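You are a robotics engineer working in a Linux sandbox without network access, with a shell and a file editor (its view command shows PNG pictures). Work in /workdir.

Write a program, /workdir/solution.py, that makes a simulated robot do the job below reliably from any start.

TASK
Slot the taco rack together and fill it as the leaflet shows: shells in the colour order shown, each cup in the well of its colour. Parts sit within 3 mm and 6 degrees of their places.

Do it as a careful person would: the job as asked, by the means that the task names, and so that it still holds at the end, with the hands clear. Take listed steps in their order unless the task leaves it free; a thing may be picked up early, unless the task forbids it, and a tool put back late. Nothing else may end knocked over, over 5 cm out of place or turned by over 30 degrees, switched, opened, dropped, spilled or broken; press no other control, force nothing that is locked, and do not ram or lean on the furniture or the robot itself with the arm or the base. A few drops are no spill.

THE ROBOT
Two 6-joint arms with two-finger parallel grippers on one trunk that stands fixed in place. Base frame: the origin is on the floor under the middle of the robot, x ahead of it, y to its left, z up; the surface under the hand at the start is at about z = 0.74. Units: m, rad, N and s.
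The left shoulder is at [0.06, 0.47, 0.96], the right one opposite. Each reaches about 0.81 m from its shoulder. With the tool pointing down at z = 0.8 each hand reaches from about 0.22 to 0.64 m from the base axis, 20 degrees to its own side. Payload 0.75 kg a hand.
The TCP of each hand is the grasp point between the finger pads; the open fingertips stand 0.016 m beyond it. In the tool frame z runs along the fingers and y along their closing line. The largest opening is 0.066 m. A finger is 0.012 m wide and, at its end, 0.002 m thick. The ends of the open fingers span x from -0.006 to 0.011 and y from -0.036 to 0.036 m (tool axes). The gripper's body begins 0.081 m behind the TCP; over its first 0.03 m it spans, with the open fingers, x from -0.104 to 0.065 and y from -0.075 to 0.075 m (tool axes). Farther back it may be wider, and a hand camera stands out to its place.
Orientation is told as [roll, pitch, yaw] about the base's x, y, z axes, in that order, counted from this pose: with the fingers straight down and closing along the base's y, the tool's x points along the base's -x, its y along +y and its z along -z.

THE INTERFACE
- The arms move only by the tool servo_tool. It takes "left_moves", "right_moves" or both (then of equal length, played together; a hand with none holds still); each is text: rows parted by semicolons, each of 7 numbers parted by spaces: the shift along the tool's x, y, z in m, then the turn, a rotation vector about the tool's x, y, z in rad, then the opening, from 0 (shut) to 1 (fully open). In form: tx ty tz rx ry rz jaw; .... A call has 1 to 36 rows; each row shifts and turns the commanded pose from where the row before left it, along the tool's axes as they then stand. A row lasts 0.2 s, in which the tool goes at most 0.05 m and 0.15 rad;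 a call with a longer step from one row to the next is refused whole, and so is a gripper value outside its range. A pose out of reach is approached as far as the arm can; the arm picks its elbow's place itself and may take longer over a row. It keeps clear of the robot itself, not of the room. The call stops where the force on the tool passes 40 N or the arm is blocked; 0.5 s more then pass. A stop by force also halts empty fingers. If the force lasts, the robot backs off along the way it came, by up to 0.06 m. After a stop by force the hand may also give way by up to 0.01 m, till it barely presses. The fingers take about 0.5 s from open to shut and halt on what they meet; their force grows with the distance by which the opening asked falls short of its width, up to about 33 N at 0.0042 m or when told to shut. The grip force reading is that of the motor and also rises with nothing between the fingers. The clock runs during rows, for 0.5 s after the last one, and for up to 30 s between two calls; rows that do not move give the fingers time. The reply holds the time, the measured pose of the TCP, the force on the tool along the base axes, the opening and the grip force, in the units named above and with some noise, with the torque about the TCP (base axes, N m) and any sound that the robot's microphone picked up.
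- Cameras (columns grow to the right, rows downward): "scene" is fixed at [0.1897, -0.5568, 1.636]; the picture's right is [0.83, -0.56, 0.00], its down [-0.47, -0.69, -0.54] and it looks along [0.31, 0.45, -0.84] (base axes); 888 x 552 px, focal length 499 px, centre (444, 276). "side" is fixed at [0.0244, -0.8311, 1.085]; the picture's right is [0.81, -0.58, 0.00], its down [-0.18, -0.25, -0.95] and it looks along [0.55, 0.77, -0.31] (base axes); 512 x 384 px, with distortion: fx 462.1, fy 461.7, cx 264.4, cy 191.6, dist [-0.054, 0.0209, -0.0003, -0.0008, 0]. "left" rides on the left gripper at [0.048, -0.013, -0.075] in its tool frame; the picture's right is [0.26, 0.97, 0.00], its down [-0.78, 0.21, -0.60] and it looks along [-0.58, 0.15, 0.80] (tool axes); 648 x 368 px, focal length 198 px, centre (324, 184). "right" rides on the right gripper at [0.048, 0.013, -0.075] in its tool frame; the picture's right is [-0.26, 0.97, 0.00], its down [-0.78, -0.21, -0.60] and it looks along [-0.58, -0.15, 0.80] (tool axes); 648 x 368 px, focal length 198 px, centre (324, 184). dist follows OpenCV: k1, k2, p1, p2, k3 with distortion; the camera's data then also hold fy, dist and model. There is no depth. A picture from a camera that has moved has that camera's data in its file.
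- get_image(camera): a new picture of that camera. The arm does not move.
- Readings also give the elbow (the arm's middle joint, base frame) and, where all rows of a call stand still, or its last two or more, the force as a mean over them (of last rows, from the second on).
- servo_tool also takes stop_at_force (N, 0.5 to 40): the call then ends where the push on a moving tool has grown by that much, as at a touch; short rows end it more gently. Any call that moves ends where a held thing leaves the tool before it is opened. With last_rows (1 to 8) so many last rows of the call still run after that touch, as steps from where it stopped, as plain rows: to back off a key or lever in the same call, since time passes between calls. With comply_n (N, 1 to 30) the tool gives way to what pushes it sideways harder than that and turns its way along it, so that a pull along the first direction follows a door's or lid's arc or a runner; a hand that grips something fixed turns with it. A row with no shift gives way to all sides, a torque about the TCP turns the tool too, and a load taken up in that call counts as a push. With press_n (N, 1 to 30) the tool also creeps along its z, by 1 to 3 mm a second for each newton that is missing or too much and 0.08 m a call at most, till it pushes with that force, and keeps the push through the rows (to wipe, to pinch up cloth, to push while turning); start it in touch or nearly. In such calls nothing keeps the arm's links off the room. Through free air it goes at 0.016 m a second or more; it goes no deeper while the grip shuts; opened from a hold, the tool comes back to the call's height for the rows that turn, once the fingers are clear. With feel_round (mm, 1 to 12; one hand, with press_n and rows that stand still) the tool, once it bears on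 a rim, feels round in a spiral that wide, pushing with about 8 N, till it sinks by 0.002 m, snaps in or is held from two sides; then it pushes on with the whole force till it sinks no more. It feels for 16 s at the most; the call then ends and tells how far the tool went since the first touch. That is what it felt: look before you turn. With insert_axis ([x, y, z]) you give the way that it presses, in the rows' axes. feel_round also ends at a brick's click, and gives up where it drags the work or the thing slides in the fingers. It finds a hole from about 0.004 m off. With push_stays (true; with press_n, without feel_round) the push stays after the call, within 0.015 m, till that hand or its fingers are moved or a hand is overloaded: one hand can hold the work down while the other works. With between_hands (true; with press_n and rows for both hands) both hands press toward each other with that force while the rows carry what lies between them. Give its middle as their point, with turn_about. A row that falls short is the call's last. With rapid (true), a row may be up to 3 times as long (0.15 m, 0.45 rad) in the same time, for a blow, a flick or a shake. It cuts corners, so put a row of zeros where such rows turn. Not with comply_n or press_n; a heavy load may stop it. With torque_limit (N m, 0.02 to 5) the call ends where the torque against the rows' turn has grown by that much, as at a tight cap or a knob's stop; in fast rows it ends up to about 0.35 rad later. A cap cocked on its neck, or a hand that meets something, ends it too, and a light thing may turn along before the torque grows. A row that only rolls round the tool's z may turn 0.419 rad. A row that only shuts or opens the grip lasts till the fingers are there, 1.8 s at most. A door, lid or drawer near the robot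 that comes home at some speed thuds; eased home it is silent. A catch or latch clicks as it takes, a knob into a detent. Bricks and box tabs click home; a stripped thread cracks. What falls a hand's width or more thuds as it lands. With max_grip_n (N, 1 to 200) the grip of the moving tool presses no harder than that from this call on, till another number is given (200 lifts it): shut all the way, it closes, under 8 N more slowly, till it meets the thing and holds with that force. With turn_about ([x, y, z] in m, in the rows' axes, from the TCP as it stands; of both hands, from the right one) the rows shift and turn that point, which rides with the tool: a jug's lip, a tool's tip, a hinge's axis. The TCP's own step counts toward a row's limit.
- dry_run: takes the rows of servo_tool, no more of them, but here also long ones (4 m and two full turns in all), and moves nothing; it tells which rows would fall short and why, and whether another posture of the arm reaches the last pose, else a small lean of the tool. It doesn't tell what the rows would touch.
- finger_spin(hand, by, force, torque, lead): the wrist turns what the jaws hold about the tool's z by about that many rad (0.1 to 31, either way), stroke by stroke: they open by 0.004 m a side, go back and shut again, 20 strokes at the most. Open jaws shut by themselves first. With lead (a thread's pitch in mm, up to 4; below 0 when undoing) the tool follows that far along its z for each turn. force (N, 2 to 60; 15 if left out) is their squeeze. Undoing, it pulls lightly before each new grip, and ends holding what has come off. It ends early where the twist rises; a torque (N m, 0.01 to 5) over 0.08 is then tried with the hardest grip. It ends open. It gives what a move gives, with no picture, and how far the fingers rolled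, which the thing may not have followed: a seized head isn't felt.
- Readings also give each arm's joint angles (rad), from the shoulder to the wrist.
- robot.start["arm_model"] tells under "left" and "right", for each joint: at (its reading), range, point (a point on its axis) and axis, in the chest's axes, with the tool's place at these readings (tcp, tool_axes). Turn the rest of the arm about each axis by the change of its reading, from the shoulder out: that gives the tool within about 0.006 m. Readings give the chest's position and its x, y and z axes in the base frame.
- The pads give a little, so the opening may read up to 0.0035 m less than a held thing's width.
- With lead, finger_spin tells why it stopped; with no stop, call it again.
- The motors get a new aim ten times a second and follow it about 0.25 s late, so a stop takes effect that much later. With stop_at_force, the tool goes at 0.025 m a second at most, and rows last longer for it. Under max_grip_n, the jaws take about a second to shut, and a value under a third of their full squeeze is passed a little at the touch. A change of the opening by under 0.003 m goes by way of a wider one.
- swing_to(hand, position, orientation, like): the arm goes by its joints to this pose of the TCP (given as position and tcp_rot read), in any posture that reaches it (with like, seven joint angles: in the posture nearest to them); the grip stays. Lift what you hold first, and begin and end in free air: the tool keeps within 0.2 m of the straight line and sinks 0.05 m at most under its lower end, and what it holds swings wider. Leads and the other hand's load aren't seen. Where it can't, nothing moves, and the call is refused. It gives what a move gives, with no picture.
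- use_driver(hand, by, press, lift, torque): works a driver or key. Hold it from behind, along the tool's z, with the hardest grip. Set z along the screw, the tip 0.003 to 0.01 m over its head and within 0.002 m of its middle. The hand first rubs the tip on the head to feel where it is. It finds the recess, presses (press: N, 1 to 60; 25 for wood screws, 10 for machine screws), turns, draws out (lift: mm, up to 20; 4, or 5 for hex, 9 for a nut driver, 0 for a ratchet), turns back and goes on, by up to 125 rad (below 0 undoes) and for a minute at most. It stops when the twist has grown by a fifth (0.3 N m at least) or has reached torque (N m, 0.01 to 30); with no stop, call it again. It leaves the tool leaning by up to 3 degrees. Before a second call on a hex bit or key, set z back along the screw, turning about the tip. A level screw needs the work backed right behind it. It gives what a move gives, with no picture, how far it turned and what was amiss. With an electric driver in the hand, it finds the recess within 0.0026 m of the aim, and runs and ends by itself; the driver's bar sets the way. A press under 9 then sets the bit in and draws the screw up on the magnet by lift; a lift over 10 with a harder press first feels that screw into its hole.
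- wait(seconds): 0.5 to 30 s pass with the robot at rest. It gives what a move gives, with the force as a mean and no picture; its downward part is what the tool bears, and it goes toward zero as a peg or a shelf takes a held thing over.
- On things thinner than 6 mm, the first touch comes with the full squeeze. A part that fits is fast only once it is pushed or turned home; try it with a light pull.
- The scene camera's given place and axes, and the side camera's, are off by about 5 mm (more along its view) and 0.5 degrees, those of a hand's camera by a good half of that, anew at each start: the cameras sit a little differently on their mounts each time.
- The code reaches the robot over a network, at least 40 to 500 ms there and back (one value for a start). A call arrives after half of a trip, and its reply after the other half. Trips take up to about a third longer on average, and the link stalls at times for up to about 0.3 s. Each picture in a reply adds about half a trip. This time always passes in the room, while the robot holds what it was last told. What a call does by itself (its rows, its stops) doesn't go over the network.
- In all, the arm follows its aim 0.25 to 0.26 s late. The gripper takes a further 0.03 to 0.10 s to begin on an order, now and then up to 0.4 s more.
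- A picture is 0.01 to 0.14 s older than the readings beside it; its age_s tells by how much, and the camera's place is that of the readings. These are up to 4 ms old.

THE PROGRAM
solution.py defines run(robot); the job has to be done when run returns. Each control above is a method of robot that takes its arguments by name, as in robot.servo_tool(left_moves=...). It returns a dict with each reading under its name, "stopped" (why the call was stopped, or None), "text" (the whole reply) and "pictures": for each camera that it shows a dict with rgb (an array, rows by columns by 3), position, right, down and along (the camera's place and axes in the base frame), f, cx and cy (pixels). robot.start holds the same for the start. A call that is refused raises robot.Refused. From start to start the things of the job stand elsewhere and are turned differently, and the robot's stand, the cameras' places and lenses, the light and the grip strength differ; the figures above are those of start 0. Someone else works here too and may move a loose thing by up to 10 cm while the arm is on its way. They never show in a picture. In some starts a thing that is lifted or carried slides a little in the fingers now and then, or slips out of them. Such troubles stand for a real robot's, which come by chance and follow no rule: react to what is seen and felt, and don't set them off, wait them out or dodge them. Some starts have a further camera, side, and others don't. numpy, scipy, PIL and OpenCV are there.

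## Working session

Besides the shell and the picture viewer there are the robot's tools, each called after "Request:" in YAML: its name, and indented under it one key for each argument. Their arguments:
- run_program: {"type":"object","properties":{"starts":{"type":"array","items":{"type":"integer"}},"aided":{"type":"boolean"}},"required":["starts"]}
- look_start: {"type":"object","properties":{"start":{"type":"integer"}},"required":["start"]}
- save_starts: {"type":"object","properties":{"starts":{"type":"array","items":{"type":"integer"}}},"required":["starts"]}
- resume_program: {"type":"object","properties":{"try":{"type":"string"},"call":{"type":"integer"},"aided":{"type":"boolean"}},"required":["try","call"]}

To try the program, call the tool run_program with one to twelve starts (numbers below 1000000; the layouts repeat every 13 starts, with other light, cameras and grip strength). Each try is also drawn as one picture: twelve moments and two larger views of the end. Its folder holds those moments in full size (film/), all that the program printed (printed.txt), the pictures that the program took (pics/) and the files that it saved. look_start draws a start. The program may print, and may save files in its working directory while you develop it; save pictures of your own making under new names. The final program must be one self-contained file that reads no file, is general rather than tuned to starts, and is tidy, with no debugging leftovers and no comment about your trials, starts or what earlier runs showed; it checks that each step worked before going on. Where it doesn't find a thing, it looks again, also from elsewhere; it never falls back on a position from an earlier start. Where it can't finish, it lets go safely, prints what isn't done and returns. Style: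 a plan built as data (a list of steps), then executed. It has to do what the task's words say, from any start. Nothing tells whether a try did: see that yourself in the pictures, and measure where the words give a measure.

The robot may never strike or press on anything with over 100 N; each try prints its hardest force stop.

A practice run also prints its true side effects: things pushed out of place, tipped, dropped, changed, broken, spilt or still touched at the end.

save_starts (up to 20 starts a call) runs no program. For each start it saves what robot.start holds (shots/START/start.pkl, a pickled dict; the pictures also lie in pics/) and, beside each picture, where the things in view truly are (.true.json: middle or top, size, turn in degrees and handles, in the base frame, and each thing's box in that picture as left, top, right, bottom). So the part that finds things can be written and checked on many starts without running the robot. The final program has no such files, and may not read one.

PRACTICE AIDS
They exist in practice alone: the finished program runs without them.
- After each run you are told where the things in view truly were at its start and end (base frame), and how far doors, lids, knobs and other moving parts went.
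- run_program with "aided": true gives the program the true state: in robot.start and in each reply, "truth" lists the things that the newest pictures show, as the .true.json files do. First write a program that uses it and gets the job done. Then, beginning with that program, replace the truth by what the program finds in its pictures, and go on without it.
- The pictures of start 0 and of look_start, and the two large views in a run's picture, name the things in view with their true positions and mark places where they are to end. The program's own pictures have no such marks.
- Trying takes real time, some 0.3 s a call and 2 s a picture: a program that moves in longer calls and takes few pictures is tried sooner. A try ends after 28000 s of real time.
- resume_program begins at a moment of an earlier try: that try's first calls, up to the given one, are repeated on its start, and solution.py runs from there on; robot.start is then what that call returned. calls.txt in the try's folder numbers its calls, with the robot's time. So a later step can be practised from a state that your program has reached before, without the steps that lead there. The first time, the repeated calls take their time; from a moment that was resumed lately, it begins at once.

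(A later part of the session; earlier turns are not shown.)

```bash
cd /workdir; cat dev/lg.py; sed -n '/STEP set in the outer/,$p' runs/032_start144/notes.txt | cut -c1-230 | head -60; echo; sed -n '/STEP set in the outer/,$p' runs/032_start146/notes.txt | cut -c1-230 | head -30; sed -n 1,45p runs/032_start144/notes.txt | cut -c1-200
```

```text
exec(open('/workdir/dev/lib.py').read())
def log(run): return pickle.load(open(f'/workdir/runs/{run}/log.pkl','rb'))
def dec(d): return {**d,'rgb':cv2.imdecode(d['rgb'],1)} if np.ndim(d['rgb'])<3 else d
NAMED = {'f1': FINGERS[1], 'f-1': FINGERS[-1], 'palm': PALM, 'wrist': WRIST, 'link': LINK, 'trunk': TRUNK[0]}
KINDS={k.name:k for k in globals().copy().values() if isinstance(k,Kind)}
def views(run): return pickle.load(open(f'/workdir/runs/{run}/views.pkl','rb'))
def vp(L,v): return Picture(dec(L[v['call']][2]['pictures'][v['camera']]),v['pose'],v['gain'],[(NAMED[k],p) for k,p in v['blockers']])
def vdraw(L,v,k=1.0,crop=None):
    p=vp(L,v); B=[(KINDS[n].shape,q) for n,q in v['things']]
    im=overlay(p,[([(B[v['thing']][0],I4)],B[v['thing']][1],(0,255,0)),([(BOARD,I4)],B[0][1],(255,0,255))],k,crop,B)
    cv2.putText(im,'%d %s %s'%(v['call'],v['camera'],v['tag']),(3,14),0,.5,(0,255,255),1); return im
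def raw(L,c):
    (cam,d),=L[c][2]['pictures'].items(); im=dec(d)['rgb'][...,::-1].copy(); cv2.putText(im,'%d %s'%(c,cam),(3,14),0,.5,(0,255,255),1); return im
def zoom(L,v,size=(430,300),margin=1.25):
    p=vp(L,v); n,q=v['things'][v['thing']]; px=p.project(carry(q,KINDS[n].shape.corners)); px=np.clip(px,0,p.size); c=(px.min(0)+px.max(0))/2
    k=min(np.array(size)/(np.ptp(px,axis=0)*margin+20)); h=np.array(size)/k/2; c=np.clip(c,np.minimum(h,p.size/2),np.maximum(p.size-h,p.size/2)); lo=np.maximum(c-h,0); im=vdraw(L,v,k,(*lo,*(c+h)))
    out=np.zeros((size[1],size[0],3),np.uint8); im=im[:size[1],:size[0]]; out[:im.shape[0],:im.shape[1]]=im; return out
def sheet(run,calls,cols=3,**k):
    L=log(run); V=views(run); mont([zoom(L,[v for v in V if v['call']==c][-1],**k) for c in calls],'/workdir/dev/v/a.png',cols)
[147 356s] STEP set in the outer cross foot
[147 356s] pick cross foot left cost 0.20 grip 4 [58.  15.5]
[149 361s]   fit l holder merit 0.47 sup 0.63 245 [ 1.4  2.5 -1. ][-0.1  0.1  0.7] T[12 -5 -1] y-0 t0
[149 361s]   cand holder 0.53 [58 18] T[13 -5  0] y-0 t0 | 0.34 [63 17] T[62 -5  0] y-0 t0 | 0.27 [49 25] T[ 87 -65   0] y-1 t0
[149 361s]   fit l holder merit 0.47 sup 0.63 246 [-0.7 -0.4 -1.3][-0.2  0.1  0. ] T[12 -5 -1] y-0 t0
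[149 361s]   fit l holder merit 0.33 sup 0.36 160 [-0.2 -0.2 -0.4][-0.   0.   0.1] T[62 -6  0] y-0 t0
[151 367s]   fit l holder merit 0.35 sup 0.30 92 [-0.6  1.3 -0. ][ 0. -0.  0.] T[12 -4  0] y-0 t0
[151 367s]   cand holder 0.57 [58 18] T[12 -4  0] y-0 t0
[151 367s]   fit l holder merit 0.35 sup 0.31 93 [-0.6 -0.3 -0. ][ 0.  -0.   0.2] T[12 -4  0] y-0 t0
[151 367s]   fit l holder merit 0.06 sup 0.21 41 [-1.9  0.6 -0.1][-0.   0.  -0.6] T[ 2 72  0] y-2 t0
[151 367s]   fit l holder merit 0.09 sup 0.19 41 [-0.4 -0.3  0. ][-0.   0.   0.1] T[-35  74   0] y-0 t0
[151 367s] PRINT set in the outer cross foot: the holder is not where it was
[154 376s] RECOVERED
[157 388s]   cand holder 0.75 [58 17] T? | 0.43 [53 18] T? | 0.42 [63 17] T?
[157 388s] pick cross foot left cost 0.20 grip 4 [58.  15.5]
[159 402s]   fit l holder merit 0.49 sup 0.66 256 [ 1.6  3.1 -1.2][-0.2  0.1  0.6] T[12 -5 -1] y-0 t0
[159 402s]   cand holder 0.53 [58 18] T[13 -5  0] y-0 t0 | 0.35 [63 17] T[62 -5  0] y-0 t0 | 0.27 [49 25] T[ 87 -65   0] y-1 t0
[159 402s]   fit l holder merit 0.50 sup 0.67 262 [-0.5 -0.3 -1.3][-0.2  0.1  0. ] T[12 -5 -1] y-0 t0
[159 402s]   fit l holder merit 0.34 sup 0.35 159 [-0.1 -0.2 -0.4][-0.   0.   0.2] T[62 -5  0] y-0 t0
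[161 410s]   fit l holder merit 0.33 sup 0.27 82 [-0.3  0.9 -0. ][0.  0.  0.1] T[12 -4  0] y-0 t0
[161 410s]   cand holder 0.56 [58 18] T[12 -3  0] y-0 t0 | 0.37 [53 18] T[-38  -4   0] y-0 t0
[161 410s]   fit l holder merit 0.35 sup 0.30 91 [-1.1 -1.  -0.1][-0.   0.  -0.5] T[12 -4  0] y-1 t0
[161 410s]   fit l holder merit 0.27 sup 0.28 81 [-1.2 -0.7 -0. ][ 0.  -0.  -0.6] T[-39  -5   0] y-1 t0
[161 410s]   fit l holder merit 0.05 sup 0.17 33 [ 0.1  0.7 -0. ][-0.   0.  -0.5] T[-1 72  0] y-1 t0
[161 410s] PRINT set in the outer cross foot: the holder is not where it was
[163 419s] RECOVERED
[165 424s]   cand holder 0.75 [58 17] T? | 0.43 [53 18] T? | 0.42 [63 17] T?
[165 424s] pick cross foot left cost 0.00 grip 3 [53.1 15.9]
[167 441s]   fit l holder merit 0.36 sup 0.38 152 [ 0.8  2.  -0.2][-0.   0.   0.7] T[-38  -6   0] y-0 t0
[167 441s]   cand holder 0.63 [58 17] T[13 -5  0] y-0 t0 | 0.39 [53 18] T[-38  -5   0] y-0 t0 | 0.20 [49 25] T[ 88 -64   0] y-0 t0
[167 441s]   fit l holder merit 0.35 sup 0.37 148 [-0.  -0.8 -0.2][-0.   0.   0.3] T[-38  -6   0] y-0 t0
[167 441s] PRINT set in the outer cross foot: the holder is not where it was
[168 449s] RECOVERED
[170 454s]   cand holder 0.75 [58 17] T? | 0.43 [53 18] T? | 0.42 [63 17] T?
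[170 454s] pick cross foot left cost 0.00 grip 3 [53.2 15.9]
[172 470s]   fit l holder merit 0.36 sup 0.37 146 [ 0.8  2.  -0.2][-0.   0.   0.5] T[-38  -6   0] y-0 t0
[172 470s]   cand holder 0.62 [58 17] T[13 -5  0] y-0 t0 | 0.31 [63 17] T[60 -6  0] y-0 t0 | 0.21 [49 25] T[ 87 -64   0] y-0 t0
[172 470s]   fit l holder merit 0.32 sup 0.38 136 [ 0.6  0.1 -0.2][-0.   0.   0.1] T[61 -6  0] y-0 t0
[172 470s] PRINT set in the outer cross foot: the holder is not where it was
[173 478s] RECOVERED
[175 484s]   cand holder 0.75 [58 17] T? | 0.43 [53 18] T? | 0.42 [63 17] T?
[175 484s] pick cross foot left cost 1.73 grip 5 [63.  14.9]
[177 500s]   fit l holder merit 0.28 sup 0.33 128 [ 1.3  4.2 -0.3][-0.   0.   0.4] T[62 -5  0] y-0 t0
[177 500s]   cand holder 0.50 [58 18] T[13 -4  0] y-0 t0 | 0.31 [63 17] T[63 -4  0] y-0 t0
[177 500s]   fit l holder merit 0.28 sup 0.34 128 [-0.4 -0.3 -0.3][-0.   0.   0.1] T[62 -5  0] y-0 t0
[177 500s]   fit l holder merit 0.13 sup 0.16 47 [2.3 0.2 0. ][ 0.  -0.   0.1] T[ 10 -43   0] y21 t0
[177 500s] PRINT set in the outer cross foot: the holder is not where it was
[178 506s] RECOVERED
[180 512s]   cand holder 0.75 [58 17] T? | 0.43 [53 18] T? | 0.42 [63 17] T?
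[180 512s] pick cross foot left cost 1.72 grip 5 [63.  14.9]
[182 529s]   fit l holder merit 0.29 sup 0.36 139 [ 1.   4.3 -0.3][-0.   0.   0.4] T[62 -5  0] y-0 t0
[182 529s]   cand holder 0.51 [58 18] T[12 -4  0] y-0 t0 | 0.31 [63 17] T[62 -4  0] y-0 t0
[182 529s]   fit l holder merit 0.29 sup 0.36 138 [-0.5 -0.3 -0.4][-0.1  0.   0.1] T[62 -5  0] y-0 t0
[182 529s]   fit l holder merit 0.14 sup 0.18 54 [-0.6 -0.1 -0. ][0. 0. 0.] T[ 11 -42   0] y21 t0
[182 529s] PRINT set in the outer cross foot: the holder is not where it was
[182 529s] STEP put everything down and take the hands away
[183 535s] RECOVERED
[184 540s] PRINT Not done: set in the outer cross foot; set in the inner cross foot; set in the first rail; set in the second rail; slide the board to where the rack can be filled; set in a yellow shell in bay 1; set in a yellow s
[185 540s] PRINT END -- -- -- -- -- -- -- -- -- --
[185 540s] wall 854 cpu 148 MB 299

[100 250s] STEP set in the outer cross foot
[100 250s] pick cross foot left cost 0.00 grip 3 [53.9 22.4]
[102 256s]   fit l holder merit 0.46 sup 0.54 222 [ 1.1 10.2 -0.6][-0.1 -0.1  0.1] T[11  9 -1] y0 t0
[102 256s]   cand holder 0.57 [53 25] T[11  9  0] y0 t0 | 0.42 [49 23] T[-39   9   0] y0 t0 | 0.31 [55 22] T[ 11 -26   0] y0 t0
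[102 256s]   fit l holder merit 0.46 sup 0.54 225 [ 0.3 -0.1 -0.7][-0.1 -0.1  0.2] T[11  9 -1] y0 t0
[102 256s]   fit l holder merit 0.35 sup 0.39 114 [ 0.2 -0.3 -0.4][-0.  -0.   0.3] T[-39   9   0] y0 t0
[102 256s]   fit l holder merit 0.28 sup 0.33 121 [ 0.7  0.5 -0.3][-0.  -0.   0.4] T[ 11 -26   0] y1 t0
[104 263s]   fit l holder merit 0.38 sup 0.37 128 [-1.   1.1 -0.1][-0.  -0.  -0.1] T[11 11  0] y0 t0
[104 263s]   cand holder 0.51 [53 25] T[11 11  0] y0 t0 | 0.37 [49 23] T[-40  11   0] y-0 t0
[104 263s]   fit l holder merit 0.25 sup 0.28 78 [ 0.7  0.  -0.1][-0. -0.  0.] T[-39  11   0] y-0 t0
[104 263s]   fit l holder merit 0.38 sup 0.37 128 [ 0.2 -0.3 -0.2][-0.  -0.   0.2] T[11 11  0] y0 t0
[104 263s]   fit l holder merit 0.07 sup 0.17 43 [ 0.4 -0.3 -0. ][-0.   0.  -0.7] T[25 59  0] y1 t0
[104 263s] PRINT set in the outer cross foot: the holder is not where it was
[107 273s] RECOVERED
[110 283s]   cand holder 0.63 [53 24] T[6 0 0] y0 t0 | 0.32 [55 21] T[  6 -34   0] y0 t0 | 0.27 [48 22] T[-48  -2   0] y-2 t0
[110 283s] pick cross foot left cost 0.00 grip 3 [53.9 22.4]
[112 295s]   fit l holder merit 0.45 sup 0.51 209 [ 1.2 10.5 -0.6][-0.  -0.1  0.1] T[11  9 -1] y0 t0
[112 295s]   cand holder 0.57 [53 25] T[11  9  0] y0 t0 | 0.40 [49 23] T[-39   9   0] y0 t0 | 0.32 [55 22] T[ 11 -26   0] y0 t0
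[112 295s]   fit l holder merit 0.44 sup 0.49 205 [ 0.2  0.1 -0.5][-0.1 -0.1  0.3] T[11  9 -1] y0 t0
[112 295s]   fit l holder merit 0.36 sup 0.38 118 [ 0.3  0.4 -0.3][-0.1 -0.   0. ] T[-39   9   0] y0 t0
[112 295s]   fit l holder merit 0.27 sup 0.31 113 [ 0.6  0.5 -0.2][-0.  -0.   0.4] T[ 12 -26   0] y1 t0
[114 303s]   fit l holder merit 0.37 sup 0.35 119 [-0.6  0.8 -0.1][-0.  -0.  -0.1] T[11 10  0] y0 t0
[114 303s]   cand holder 0.50 [53 25] T[11 11  0] y-0 t0 | 0.35 [49 23] T[-39  11   0] y0 t0
[114 303s]   fit l holder merit 0.26 sup 0.30 84 [-0.6 -0.7 -0.2][-0.  -0.  -0.9] T[-40  10   0] y-1 t0
[114 303s]   fit l holder merit 0.36 sup 0.34 115 [ 0.2 -0.4 -0.1][-0.  -0.   0.2] T[11 10  0] y0 t0
[114 303s]   fit l holder merit 0.12 sup 0.29 65 [ 0.1 -0.5 -0.1][-0.  -0.   0.3] T[-11  59   0] y0 t0
[114 303s] PRINT set in the outer cross foot: the holder is not where it was
[116 311s] RECOVERED
[118 316s]   cand holder 0.63 [53 24] T[6 0 0] y0 t0 | 0.32 [55 21] T[  6 -34   0] y0 t0 | 0.30 [49 22] T[-45   0   0] y-0 t0
[121 335s]   cand holder 0.56 [53 24] T[5 0 0] y0 t0 | 0.30 [49 21] T[-44  -1   0] y7 t0 | 0.28 [55 21] T[  6 -35   0] y0 t0
[0 0s] STEP calibrate on the board
[0 0s] swing left
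[1 2s] swing right
[3 4s]   cand board 0.85 [ 62 -10] T[-6 -2  0] y0 t0 | 0.32 [ 57 -71] T[-542  268    0] y21 t0 | 0.23 [ 78 -20] T[-160   90    0] y-89 t0
[3 4s]   cand holder 0.72 [57 19] T? | 0.42 [52 19] T? | 0.38 [61 18] T?
[3 4s]   cand turntable 0.52 [ 52 -65] T? | 0.45 [64 -3] T? | 0.39 [ 60 -18] T?
[3 4s]   cand leaflet 0.57 [72 -6] T? | 0.29 [59  4] T? | 0.24 [58 25] T?
[3 4s]   cand yellow shell 0.88 [ 68 -42] T[-2  2 -1] y0 t0 | 0.83 [ 68 -43] T[ 1  1 -1] y1 t0 | 0.67 [ 28 -11] T[ 7  5 -1] y-1 t0 | 0.36 [ 56 -62] T[-182   13   -1] y-20 t0 | 0.34 [28 -7] T[53 11 -1]
[3 4s]   cand purple shell 0.86 [ 43 -49] T[ 4  1 -1] y0 t0 | 0.82 [ 41 -33] T[ 4  4 -1] y0 t0 | 0.44 [ 40 -48] T[36  1 -1] y1 t0 | 0.42 [ 40 -29] T[37  5 -1] y-2 t0 | 0.29 [ 41 -52] T[ 6 33 -1] y-7 t
[3 4s]   cand red cup 0.85 [46  3] T[-2  4  0] y-0 t0 | 0.52 [ 65 -22] T[ 117 -285    0] y-0 t0
[3 4s]   cand green cup 0.79 [ 57 -34] T[-2  1  0] y0 t0 | 0.40 [ 58 -22] T[ 36 113   0] y0 t0 | 0.26 [ 59 -23] T[ 15 111   0] y0 t0
[8 24s] mount left 0.41 [-7.6  1.4 -0.7][ 0.1 -0.   0. ]
[10 32s]   fit l board merit 0.75 sup 0.86 132 [ 13.5 -21.3   9.4][ 2.  -2.9 -3. ] T[15 12  9] y-3 t0
[12 36s]   fit l board merit 0.82 sup 0.88 227 [-18.3 -17.7   3.9][-0.6  0.8 -0.9] T[ 23 -12   4] y-1 t0
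[14 39s]   fit l board merit 0.84 sup 0.88 261 [-4.2 -3.3  7.5][-0.3 -0.7  0. ] T[13  2  7] y-0 t0
[16 42s]   fit l board merit 0.73 sup 0.80 177 [ 2.3 -3.3  4.5][-0.1 -0.3  0. ] T[14  2  4] y-0 t0
[18 47s]   fit l board merit 0.74 sup 0.78 211 [-8.  -0.5 -0.2][0.3 0.3 0.1] T[14 -9  0] y-0 t0
[18 47s] offsets [  2.7   3.2   6.  -39.8 -10.7 -31.8] [-0.  0.  0. -0.  0. -0.] [9.1 2.5 1.6 1.5 4.7]
[24 61s] mount right 0.69 [-0.4 -1.4  2.1][-0.3 -0.   0.2]
[26 68s]   fit r board merit 0.79 sup 0.91 311 [ 2.2 27.2  3.5][-0.9 -0.8  2.2] T[-12   0   4] y2 t0
[29 82s]   fit r board merit 0.80 sup 0.93 274 [  8.1 -22.1 -16.8][-2.7 -0.5 -3.3] T[ 25  18 -18] y-2 t0
[31 88s]   fit r board merit 0.78 sup 0.91 340 [ 0.1 -3.5 -3.3][-0.8 -0.  -0.7] T[11  3 -3] y-1 t0
[33 93s]   fit r board merit 0.91 sup 0.99 190 [ 1.7 -2.9 -0.4][-0.2  0.  -0.3] T[10  5  0] y-1 t0
[36 102s]   fit r board merit 0.87 sup 0.99 248 [-1.  -0.2 -1.1][ 0.   0.1 -0. ] T[ 6  3 -1] y-0 t0
[36 102s] offsets [ 17.9   2.7   6.1 -35.9  -8.7 -28.7] [-21.8  -2.    3.9  26.9   2.1   5.8] [8.6 3.6 2.1 2.7 6.4 1.1 1.4 1.2 0.8 0.4]
[37 108s] PRINT calibrate on the board: the views of the board disagree
[37 108s] RECOVERED
[42 114s] mount left 0.41 [-7.7  1.3 -0.8][ 0.2 -0.  -0. ]
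[44 121s]   fit l board merit 0.80 sup 0.92 162 [8.4 3.  1.1][ 0.2 -0.3  0.4] T[ 3 12  1] y0 t0
[46 124s]   fit l board merit 0.77 sup 0.82 292 [0.5 1.4 2.7][-0.1  0.1  0.1] T[8 4 3] y-0 t0
[49 134s]   fit l board merit 0.83 sup 0.92 261 [-3.  -1.1 -6. ][0.6 0.5 0.3] T[10  0 -6] y0 t0
[51 139s]   fit l board merit 0.71 sup 0.74 210 [-4.5 -3.1  3.4][-0.2 -0.4  0.3] T[16  0  3] y-0 t0
[53 141s]   fit l board merit 0.76 sup 0.83 191 [-1.  -1.6  1.2][-0.  -0.2  0.3] T[16  3  1] y-0 t0
[53 141s] offsets [  0.8  16.8 -13.3 -42.1 -11.4 -26.3] [-0. -0. -0. -0. -0.  0.] [2.  1.6 1.9 3.8 1.3]
[59 154s] mount right 0.70 [-0.4 -1.4  2. ][-0.3 -0.   0.2]
[61 161s]   fit r board merit 0.77 sup 0.92 328 [-3.3 27.1  3.4][-0.9 -0.8  2.5] T[-11   0   4] y2 t0
[64 174s]   fit r board merit 0.81 sup 0.94 281 [  6.6 -17.8 -14. ][-2.2 -0.5 -2.6] T[ 25  18 -15] y-2 t0
[66 180s]   fit r board merit 0.79 sup 0.93 354 [ 0.6 -3.5 -2.4][-0.7 -0.1 -0.8] T[15  7 -3] y-1 t0
[68 185s]   fit r board merit 0.91 sup 1.00 190 [ 1.7 -2.9 -0.3][-0.1  0.  -0.4] T[14  8  0] y-1 t0
[71 194s]   fit r board merit 0.87 sup 1.00 248 [-0.8 -0.4 -1.1][-0.   0.2 -0.2] T[10  5 -1] y-1 t0
[71 194s] offsets [ 11.7   9.7  -2.2 -41.6 -14.3 -23.2] [-27.5  -1.9   3.5  27.2   2.2   4.9] [1.8 1.1 2.5 4.9 3.1 1.  1.2 1.4 0.8 0.4]
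[73 200s] STEP slide the board to where the rack can be built
[74 200s]   cand holder 0.75 [58 17] T? | 0.43 [53 18] T? | 0.42 [63 17] T?
[74 200s]   cand turntable 0.53 [ 52 -66] T? | 0.44 [65 -4] T? | 0.37 [ 65 -13] T?
[74 200s]   cand leaflet 0.56 [73 -8] T? | 0.40 [ 73 -18] T? | 0.30 [60  2] T?
```

```bash
cd /workdir/dev; cat src/d_vision.py; sed -n 1,58p src/c_kit.py
```

```text
# ---------------------------------------------------------------- pictures

TABLE_COLOUR = np.array([1.2, 1.0, 0.69])
# hue, its tolerance in degrees, and the saturations at which a tone begins and is certain
TONES = {'red': (0, 14, 0.15, 0.3), 'green': (115, 45, 0.1, 0.25), 'yellow': (42, 10, 0.55, 0.68),
         'orange': (17, 10, 0.55, 0.7), 'brick': (9, 12, 0.46, 0.58), 'wood': (21, 9, 0.1, 0.2),
         'table': (37, 10, 0.1, 0.2)}


def ramp(value, low, high):
    return np.clip((value - low) / (high - low), 0, 1)


def lookup(image, pixels):
    """The image's values at pixel positions of any array shape."""
    grid = (pixels - 0.5).astype(np.float32).reshape(len(pixels), -1, 2)
    values = cv2.remap(image, grid, None, cv2.INTER_LINEAR, borderMode=cv2.BORDER_REPLICATE)
    return values.reshape(pixels.shape[:-1] + image.shape[2:])


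def camera_pose(data):
    axes = np.array([data['right'], data['down'], data['along']]).T
    u, _, v = np.linalg.svd(axes)
    return frame(data['position'], u @ v)


class View:
    """A camera's pose and lens, and what may hide things from it."""

    def __init__(self, pose, f, centre, size, blockers=()):
        self.pose, self.f, self.centre, self.size, self.blockers = pose, f, centre, size, list(blockers)

    def project(self, points):
        local = carry(inverse(self.pose), points)
        return self.centre + self.f * local[..., :2] / np.maximum(local[..., 2:], 0.01)

    def frames(self, pixels, margin=0):
        return ((pixels > margin) & (pixels < self.size - margin)).all(-1)

    def shows(self, points, others=()):
        inside = self.frames(self.project(points), 4) & ((points - self.pose[:3, 3]) @ self.pose[:3, 2] > 0.02)
        inside[inside] = ~hidden(self.pose[:3, 3], points[inside], self.blockers + list(others))
        return inside

    def range_to(self, pose):
        return norm(pose[:3, 3] - self.pose[:3, 3])


class Picture(View):
    """A view with its white-balanced picture."""

    def __init__(self, data, pose, gain=(1, 1, 1), blockers=()):
        rgb = np.asarray(data['rgb'])
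        super().__init__(pose, data['f'], np.array([data['cx'], data['cy']]), np.array(rgb.shape[1::-1]), blockers)
        if 'dist' in data:
            lens = [np.array([[self.f, 0, data['cx']], [0, fy, data['cy']], [0, 0, 1]])
                    for fy in (data.get('fy', self.f), self.f)]
            rgb = cv2.undistort(rgb, lens[0], np.asarray(data['dist'], float), None, lens[1])
        rgb = rgb.astype(np.float32) / 255
        burnt = ramp(rgb.max(2, keepdims=True), 0.88, 0.98)
        self.rgb = rgb * (burnt + (1 - burnt) * np.float32(gain))
        self.maps = {}

    def table_gain(self):
        """The white balance that gives the table top its known colour."""
        spots = at_height(grid((0.22, 0.62), (-0.5, 0.45), 0.01), TABLE)
        colours = lookup(self.rgb, self.project(spots[self.shows(spots)]))
        colours = colours[(colours[:, 0] > 1.2 * colours[:, 2]) & (colours[:, 1] > 0.2) & (colours.max(1) < 0.9)]
        if len(colours) < 50:
            return np.ones(3)
        return TABLE_COLOUR / np.median(colours / colours[:, 1:2], 0)

    def tone(self, name, blur=0):
        """How much each pixel is of the named colour, from 0 to 1."""
        if (name, blur) not in self.maps:
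            self.maps[name, blur] = cv2.GaussianBlur(self.tone(name), (0, 0), blur) if blur else self.classify(name)
        return self.maps[name, blur]

    def classify(self, name):
        if 'planes' not in self.maps:
            smooth = cv2.GaussianBlur(self.rgb, (0, 0), 0.7)
            self.maps['planes'] = cv2.split(smooth) + cv2.split(cv2.cvtColor(smooth, cv2.COLOR_RGB2HSV))
        red, green, blue, hue, saturation, value = self.maps['planes']
        if name == 'dark':
            around = cv2.morphologyEx(value, cv2.MORPH_CLOSE, np.ones((17, 17)))
            return ramp(1 - value / (around + 0.01), 0.15, 0.45)
        if name == 'grey':
            return ramp(abs(red - blue) / (red + green + blue + 0.1), 0.11, 0.06) * ramp(value, 0.7, 0.5)
        if name == 'salsa':
            return np.maximum(self.tone('red'), self.tone('brick'))
        if name == 'paper':
            return ramp(saturation, 0.32, 0.22) * ramp(value / np.median(value), 0.5, 0.7)
        if name == 'teal':
            return ramp((green - red) / (green + 0.03), 0.02, 0.13) * ramp((blue - red) / (green + 0.03), -0.27, -0.12)
        if name == 'purple':
            return (ramp((blue - green) / (green + 0.03), -0.04, 0.05) * ramp((red - green) / (green + 0.03), 0, 0.1)
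                    * ramp(red / (blue + 0.01), 1.5, 1.25))
        middle, tolerance, faint, full = TONES[name]
        return (ramp(abs(wrap(hue - middle, 360)), 1.3 * tolerance, 0.7 * tolerance)
                * ramp(saturation, faint, full) * ramp(saturation * value, 0.02, 0.045)).astype(np.float32)


# ---------------------------------------------------------------- fitting shapes to pictures

GROWTH = (-0.3, 0.4)
SHAPE_ERROR = 0.8 * MM

Marks = namedtuple('Marks', 'point along out tone outline solid')
Fit = namedtuple('Fit', 'pose support count spread')


def visible_marks(picture, parts, pose, others=(), pitch=3.0):
    """The marks of a rigid group of parts, (shape, place in the group), that the picture should show."""
    bodies = [(shape, pose @ place) for shape, place in parts]
    found = []
    eye = picture.pose[:3, 3]
    for (shape, place), (_, body) in zip(parts, bodies):
        sight = carry(inverse(body), eye) - shape.point
        left, right = (sight * shape.left).sum(1) > 0, (sight * shape.right).sum(1) > 0
        index = np.flatnonzero((left != right) | (left & shape.crease))
        points = carry(body, shape.point[index])
        lengths = np.linalg.norm(picture.project(carry(body, shape.point[index] + shape.along[index]))
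                                 - picture.project(points), axis=1)
        keep = np.diff(np.floor(np.cumsum(np.minimum(lengths / pitch, 1))), prepend=0) > 0
        keep[keep] = picture.shows(points[keep], bodies + list(others))
        alike = [other for other in (*bodies, *others) if other[0].colour == shape.colour and other[1] is not body]
        if shape.colour and alike:
            keep[keep] = ~hidden(eye, 3 * carry(body, (shape.point + MM * shape.out)[index[keep]]) - 2 * eye, alike)
        index = index[keep]
        found.append((carry(place, shape.point[index]), unit(shape.along[index]) @ place[:3, :3].T,
                      shape.out[index] @ place[:3, :3].T, shape.tone[index],
                      (left != right)[index] | shape.painted[index], ~shape.painted[index]))
    return Marks(*(np.concatenate(column) for column in zip(*found)))


def cast(picture, marks, pose):
    """Where the marks fall in the picture, and their outward normals there."""
    pixels = picture.project(carry(pose, marks.point))
    along = unit(picture.project(carry(pose, marks.point + 0.2 * MM * marks.along)) - pixels)
    normals = along[:, ::-1] * [1, -1]
    out = picture.project(carry(pose, marks.point + 0.2 * MM * marks.out)) - pixels
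    return pixels, normals * np.where((normals * out).sum(1, keepdims=True) < 0, -1, 1)


def contrast(picture, marks, pixels, normals, reach):
    """How much more each outline mark has its colour just inside than just outside; pixels may hold many guesses."""
    scores = np.zeros(pixels.shape[:-1])
    for name in set(marks.tone[marks.outline]):
        chosen = marks.outline & (marks.tone == name)
        image, at, step = picture.tone(name, reach * 0.6), pixels[..., chosen, :], normals[chosen] * reach
        inner, outer = lookup(image, at - step), lookup(image, at + step)
        scores[..., chosen] = inner - outer if name != 'dark' else lookup(image, at) - lookup(image, at + 3 * step)
    return scores * picture.frames(pixels)


def search(picture, parts, pose, slack, others=(), rng=None, reaches=(6, 5, 4, 3, 2, 2, 1.5, 1.5)):
    """A rough fit by colour: guesses drawn within the slack close in on the best outline."""
    rng = rng or np.random.default_rng(0)
    mean, spread = np.zeros(slack.shape[1]), np.eye(slack.shape[1])
    for reach in reaches:
        here = nudged(pose, slack @ mean)
        marks = visible_marks(picture, parts, here, others, pitch=6.0)
        if marks.outline.sum() < 5:
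            return here
        guesses = mean + rng.standard_normal((500, len(mean))) @ spread.T
        steps = guesses @ slack.T
        offsets = marks.point @ pose[:3, :3].T
        angles = np.linalg.norm(steps[:, 3:], axis=1)[:, None, None] + 1e-9
        axes = steps[:, None, 3:] / angles
        swing = np.cross(axes, offsets)
        points = offsets + np.sin(angles) * swing + (1 - np.cos(angles)) * np.cross(axes, swing)
        pixels = picture.project(points + pose[:3, 3] + steps[:, None, :3])
        scores = contrast(picture, marks, pixels, cast(picture, marks, here)[1], reach).sum(1) / marks.outline.sum()
        best = guesses[np.argsort(0.004 * (guesses ** 2).sum(1) - scores)[:25]]
        mean = best[:10].mean(0)
        spread = np.linalg.cholesky(np.cov(best.T) * 1.2 + 0.15 * spread @ spread.T)
    return nudged(pose, slack @ mean)


def edge_offsets(picture, marks, pixels, normals, reach):
    """How far along its normal each mark's edge lies in the picture, and how clear it is."""
    offsets = np.arange(-reach - 2, reach + 2.1, 0.5)
    line = pixels[:, None] + normals[:, None] * offsets[:, None]
    across = normals[:, None, ::-1] * [1, -1]
    colour = sum(lookup(picture.rgb, line + across * k) for k in (-1, 0, 1)) / 3
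    slope = colour[:, 2:] - colour[:, :-2]
    shading = (slope * unit(colour[:, 1:-1] + 0.01)).sum(2)
    strength = np.sqrt(np.maximum(6 * (slope ** 2).sum(2) - 5.8 * shading ** 2, 0))
    strength /= colour.mean((1, 2))[:, None] + 0.1
    favour = np.ones_like(strength)
    for name in set(marks.tone[marks.outline]):
        chosen = marks.outline & (marks.tone == name)
        tone = lookup(picture.tone(name), line[chosen])
        drop = np.pad(tone[:, :-6] - tone[:, 6:], ((0, 0), (2, 2)), 'edge')
        favour[chosen] = (0.3 + ramp(drop, -0.1, 0.6)) * ((shading[chosen] > 0) if name == 'dark' else drop > -0.2)
    peaks = (strength[:, 1:-1] >= strength[:, :-2]) & (strength[:, 1:-1] > strength[:, 2:])
    score = (np.sqrt(strength) * favour)[:, 1:-1] * peaks * np.exp(-0.5 * (offsets[2:-2] / reach) ** 2)
    rows, best = np.arange(len(pixels)), score.argmax(1) + 1
    before, peak, after = (strength[rows, best + k] for k in (-1, 0, 1))
    shift = np.clip(0.25 * (before - after) / np.minimum(before - 2 * peak + after, -1e-6), -0.3, 0.3)
    return offsets[best + 1] + shift, ramp(peak, 0.015, 0.08) * np.minimum(favour[rows, best], 1) * peaks[rows, best - 1]


def coloured(picture, marks, pixels, normals):
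    """Which marks have their colour close inside them."""
    found = np.ones(len(pixels), bool)
    for name in set(marks.tone) - {'dark'}:
        chosen = marks.tone == name
        inside = pixels[chosen, None] - normals[chosen, None] * np.array([[1], [2.5], [5]])
        found[chosen] = lookup(picture.tone(name), inside).max(1) > 0.15
    return found


def leverage(view, marks, pose):
    """For each mark, how many pixels a step of the pose moves it across its edge."""
    pixels, normals = cast(view, marks, pose)
    points = carry(pose, marks.point)
    depths = (points - view.pose[:3, 3]) @ view.pose[:3, 2]
    pull = np.c_[normals * view.f, -(normals * (pixels - view.centre)).sum(1)] / depths[:, None]
    pull = pull @ view.pose[:3, :3].T
    return np.c_[pull, np.cross(points - pose[:3, 3], pull)]


def edge_terms(picture, marks, pose, reach):
    """For each mark: its leverage, its offset from its edge in the picture, and its weight."""
    offsets, weights = edge_offsets(picture, marks, *cast(picture, marks, pose), reach)
    return leverage(picture, marks, pose), offsets, weights * np.where(marks.outline, 1, 0.3)


def refine(picture, parts, prior, slack, start=None, others=(), reaches=(5, 4, 3, 2, 2, 1.5)):
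    """A fine fit to the picture's edges; the prior pose may be off by the columns of slack.

    Blur and glare eat into a silhouette, so a seventh unknown tells by how many pixels it has grown.
    """
    pose, growth = prior if start is None else start, GROWTH[0]
    u, sizes, _ = np.linalg.svd(slack, full_matrices=False)
    stiffness = np.eye(7) / GROWTH[1] ** 2
    stiffness[:6, :6] = u @ np.diag(1 / (sizes ** 2 + 1e-10)) @ u.T + 1e10 * (np.eye(6) - u @ u.T)
    for reach in reaches:
        marks = visible_marks(picture, parts, pose, others)
        if len(marks.point) < 8:
            return Fit(pose, 0.0, 0, slack @ slack.T)
        slopes, offsets, weights = edge_terms(picture, marks, pose, reach)
        sureness = 1 / (1 + (SHAPE_ERROR * np.linalg.norm(slopes[:, :3], axis=1)) ** 2 * marks.solid)
        slopes, step, scale = np.c_[slopes, marks.outline & marks.solid], np.r_[np.zeros(6), growth], max(0.5, reach / 3)
        for _ in range(4):
            trust = sureness * weights / (1 + ((offsets - slopes @ step) / scale) ** 2) ** 2
            normal = (slopes.T * trust) @ slopes + stiffness
            step = np.linalg.solve(normal, slopes.T @ (trust * offsets) + stiffness @ np.r_[gap(pose, prior), GROWTH[0]])
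        pose, growth = nudged(pose, step[:6]), step[6]
    pixels, normals = cast(picture, marks, pose)
    agrees = (abs(offsets - slopes @ step) < 1.0) & (weights > 0.2) & coloured(picture, marks, pixels, normals)
    agrees = agrees[marks.outline]
    return Fit(pose, float(agrees.mean()) if len(agrees) else 0.0, int(agrees.sum()), np.linalg.inv(normal)[:6, :6])


def locate(picture, parts, prior, slack, others=(), searches=2):
    """The best of several fits near a prior pose."""
    rng = np.random.default_rng(0)
    starts = [prior] + [search(picture, parts, prior, slack, others, rng) for _ in range(searches)]
    fits = [refine(picture, parts, prior, slack, start, others, (3, 2.5, 2, 2, 1.5, 1.5)) for start in starts]
    return max(fits, key=lambda fit: fit.count * fit.support)


def clipped(polygon, near=0.015):
    """What is left of a polygon, in a camera's frame, ahead of that camera."""
    kept = []
    for a, b in zip(polygon, np.roll(polygon, -1, 0)):
        if a[2] > near:
            kept.append(a)
        if (a[2] > near) != (b[2] > near):
            kept.append(a + (b - a) * (near - a[2]) / (b[2] - a[2]))
    return np.array(kept)


def silhouette(view, bodies):
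    mask = np.zeros(view.size[::-1], np.uint8)
    for shape, pose in bodies:
        triangles = carry(inverse(view.pose) @ pose, shape.triangles)
        ahead = (triangles[..., 2] > 0.015).sum(1)
        for polygon in [*triangles[ahead == 3], *map(clipped, triangles[ahead % 3 > 0])]:
            pixels = view.centre + view.f * polygon[:, :2] / polygon[:, 2:]
            cv2.fillConvexPoly(mask, np.round((pixels - 0.5) * 4).astype(np.int32), 1, shift=2)
    return mask


def likeness(picture, parts, pose, others=()):
    """How well the parts' colours fill their silhouette and end there, from 0 to 1; what is hidden doesn't count."""
    whole = silhouette(picture, [(shape, pose @ place) for shape, place in parts if len(shape.tone)])
    tone = np.max([picture.tone(name) for shape, _ in parts for name in set(shape.tone) - {'dark'}], axis=0)
    nearer = [body for body in others if picture.range_to(body[1]) < picture.range_to(pose) and body[0] is not BOARD]
    plain = [(shape, pose @ place) for shape, place in parts if not len(shape.tone)]
    shown = silhouette(picture, picture.blockers + nearer + plain) == 0
    rim = max(2, int(0.12 * np.sqrt(whole.sum())))
    around = cv2.dilate(whole, np.ones((2 * rim + 1,) * 2)) > whole
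    inside = tone[shown & (whole > 0)]
    return float(inside.sum() / (len(inside) + tone[shown & around].sum() + 0.15 * whole.sum() + 1))


def rough_guesses(picture, parts, rest, period, key, region):
    """Scored poses of the parts in one rest, with their key point wherever the region shows its colour."""
    tone, point = key
    bare = View(picture.pose, picture.f, picture.centre, picture.size)
    seeds = at_height(region, carry(rest, point)[2])
    pixels = picture.project(seeds)
    seeds = seeds[(lookup(picture.tone(tone, 1.0), pixels) > 0.25) & picture.frames(pixels)]
    cells = np.unique(np.floor(seeds / 0.1), axis=0, return_inverse=True)[1].ravel()
    for cell in set(cells):
        middle = seeds[cells == cell].mean(0)
        shifts = seeds[cells == cell] - middle
        reach = float(np.clip(np.round(4 * MM * picture.f / norm(middle - picture.pose[:3, 3])), 2, 7))
        for yaw in np.arange(*period, 0.012 / max(shape.radius for shape, _ in parts)):
            pose = flat(0, 0, 0, yaw) @ rest
            pose[:3, 3] += middle - carry(pose, point)
            marks = visible_marks(bare, parts, pose, pitch=2 * reach)
            if marks.outline.sum() >= 8:
                pixels = picture.project(carry(pose, marks.point) + shifts[:, None])
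                scores = contrast(picture, marks, pixels, cast(picture, marks, pose)[1], reach).sum(1)
                yield scores.max() / (marks.outline.sum() + 5), frame(shifts[scores.argmax()]) @ pose


def spot(picture, parts, rests, key, region, others=(), most=5):
    """(merit, pose) of the likeliest places of the parts in a region, each in one of the rests (pose, yaw range)."""
    guesses = [guess for rest, period in rests for guess in rough_guesses(picture, parts, rest, period, key, region)]
    found, tried = [], []
    for score, pose in sorted(guesses, key=lambda guess: -guess[0]):
        if len(found) == most or score < 0.05:
            break
        if all(norm(pose[:3, 3] - other[:3, 3]) > 0.03 or abs(pose[:3, 2] @ other[:3, 2]) < 0.9 for other in tried):
            tried.append(pose)
            slack = freedom(pose, frame(pose[:3, 3]), [5 * MM, 5 * MM, 2 * MM, 0.3 * DEG, 0.3 * DEG, 5 * DEG])
            rough = search(picture, parts, pose, slack, others, reaches=(3, 2, 2, 1.5, 1.5))
            fit = refine(picture, parts, pose, slack, rough, others, reaches=(2, 2, 1.5))
            found.append((np.sqrt(fit.support * likeness(picture, parts, fit.pose, others)), fit.pose))
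    return found


# ---------------------------------------------------------------- the kit, measured in m or mm

TABLE = 0.74
TABLE_FRONT = 0.17
PLATE = 5 * MM
BOARD_SIZE = (0.340, 0.146, 0.018)
BOARD_TOP = BOARD_SIZE[2]
SLOTS = (-0.149, 0.077)
SLOT_SIZE = (6 * MM, 0.102)
WELLS = {'red': (0.1285, 0.035), 'green': (0.1285, -0.035)}
WELL_RADIUS = 0.024
RING_RADIUS = 0.0305


def make_board():
    length, width, _ = BOARD_SIZE
    bend = 0.010
    quarters = circle(bend, count=16)
    outline = np.vstack([np.roll(quarters, 4 - 4 * i, 0)[:5] + corner
                         for i, corner in enumerate(oblong(length - 2 * bend, width - 2 * bend))])
    lines = []
    for x in SLOTS:
        lines += drawn(oblong(*SLOT_SIZE, (x, 0)), BOARD_TOP, 'dark')
    for colour, centre in WELLS.items():
        lines += drawn(circle(RING_RADIUS, centre), BOARD_TOP, colour)
    return Shape(prism(outline, 0, BOARD_TOP), 'wood', lines, creases=False)


def make_cup(tone):
    profile = [(20.8, 0), (24, 11), (26.6, 27), (28, 40), (25, 40), (24.6, 35)]
    return Shape(skin([at_height(circle(r * MM, count=36), z * MM) for r, z in profile]), tone)


def make_shell(tone):
    rings, wall = [], 2.2
    for angle in np.linspace(0, np.pi, 25):
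        x, z = -68 * np.cos(angle), 2.5 + 58.5 * abs(np.sin(angle)) ** 1.07
        y = 9.8 + 0.13 * z
        half = [(9.8, 0), (y, z), (y - wall, z), (10.1 - wall, wall)]
        rings.append(np.array([(x, y, z) for y, z in half] + [(x, -y, z) for y, z in half[::-1]]) * MM)
    return Shape(skin(rings), tone, creases=False)


BOARD = make_board()
FOOT = plate([(48.3, 0), (50, 1.7), (50, 36.7), (44.7, 42), (35.1, 42), (33.6, 38.9), (33.6, 22), (27.2, 22),
              (27.2, 38.9), (25.7, 42)], 'orange')
RAIL = plate([(108, 0), (110, 3), (110, 15.7), (116.2, 15.7), (116.2, 3), (118.2, 0), (127, 0), (127, 38), (121, 44)]
             + [(bay + x, z) for bay in (75, 25) for x, z in
                ((18.3, 44), (15.4, 40.3), (11.6, 14), (-11.6, 14), (-15.4, 40.3), (-18.3, 44))], 'teal')
HOLDER = Shape(prism(oblong(0.080, 0.137), 0, 0.022))
TURNTABLE = Shape(prism(circle(0.097), 0, 0.014) + [face for centre in circle(0.08, count=8)
                                                    for face in prism(oblong(MM, MM, centre), 0.014, 0.038)],
                  lines=drawn(circle(0.097), 0.014, 'wood'))
LEAFLET = Shape(prism([(0, 0), (0.004, 0), (0.138, 0.265), (0.134, 0.265)], -0.21, 0.21, (X, Z, -Y)), 'paper', spacing=4 * MM)
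```

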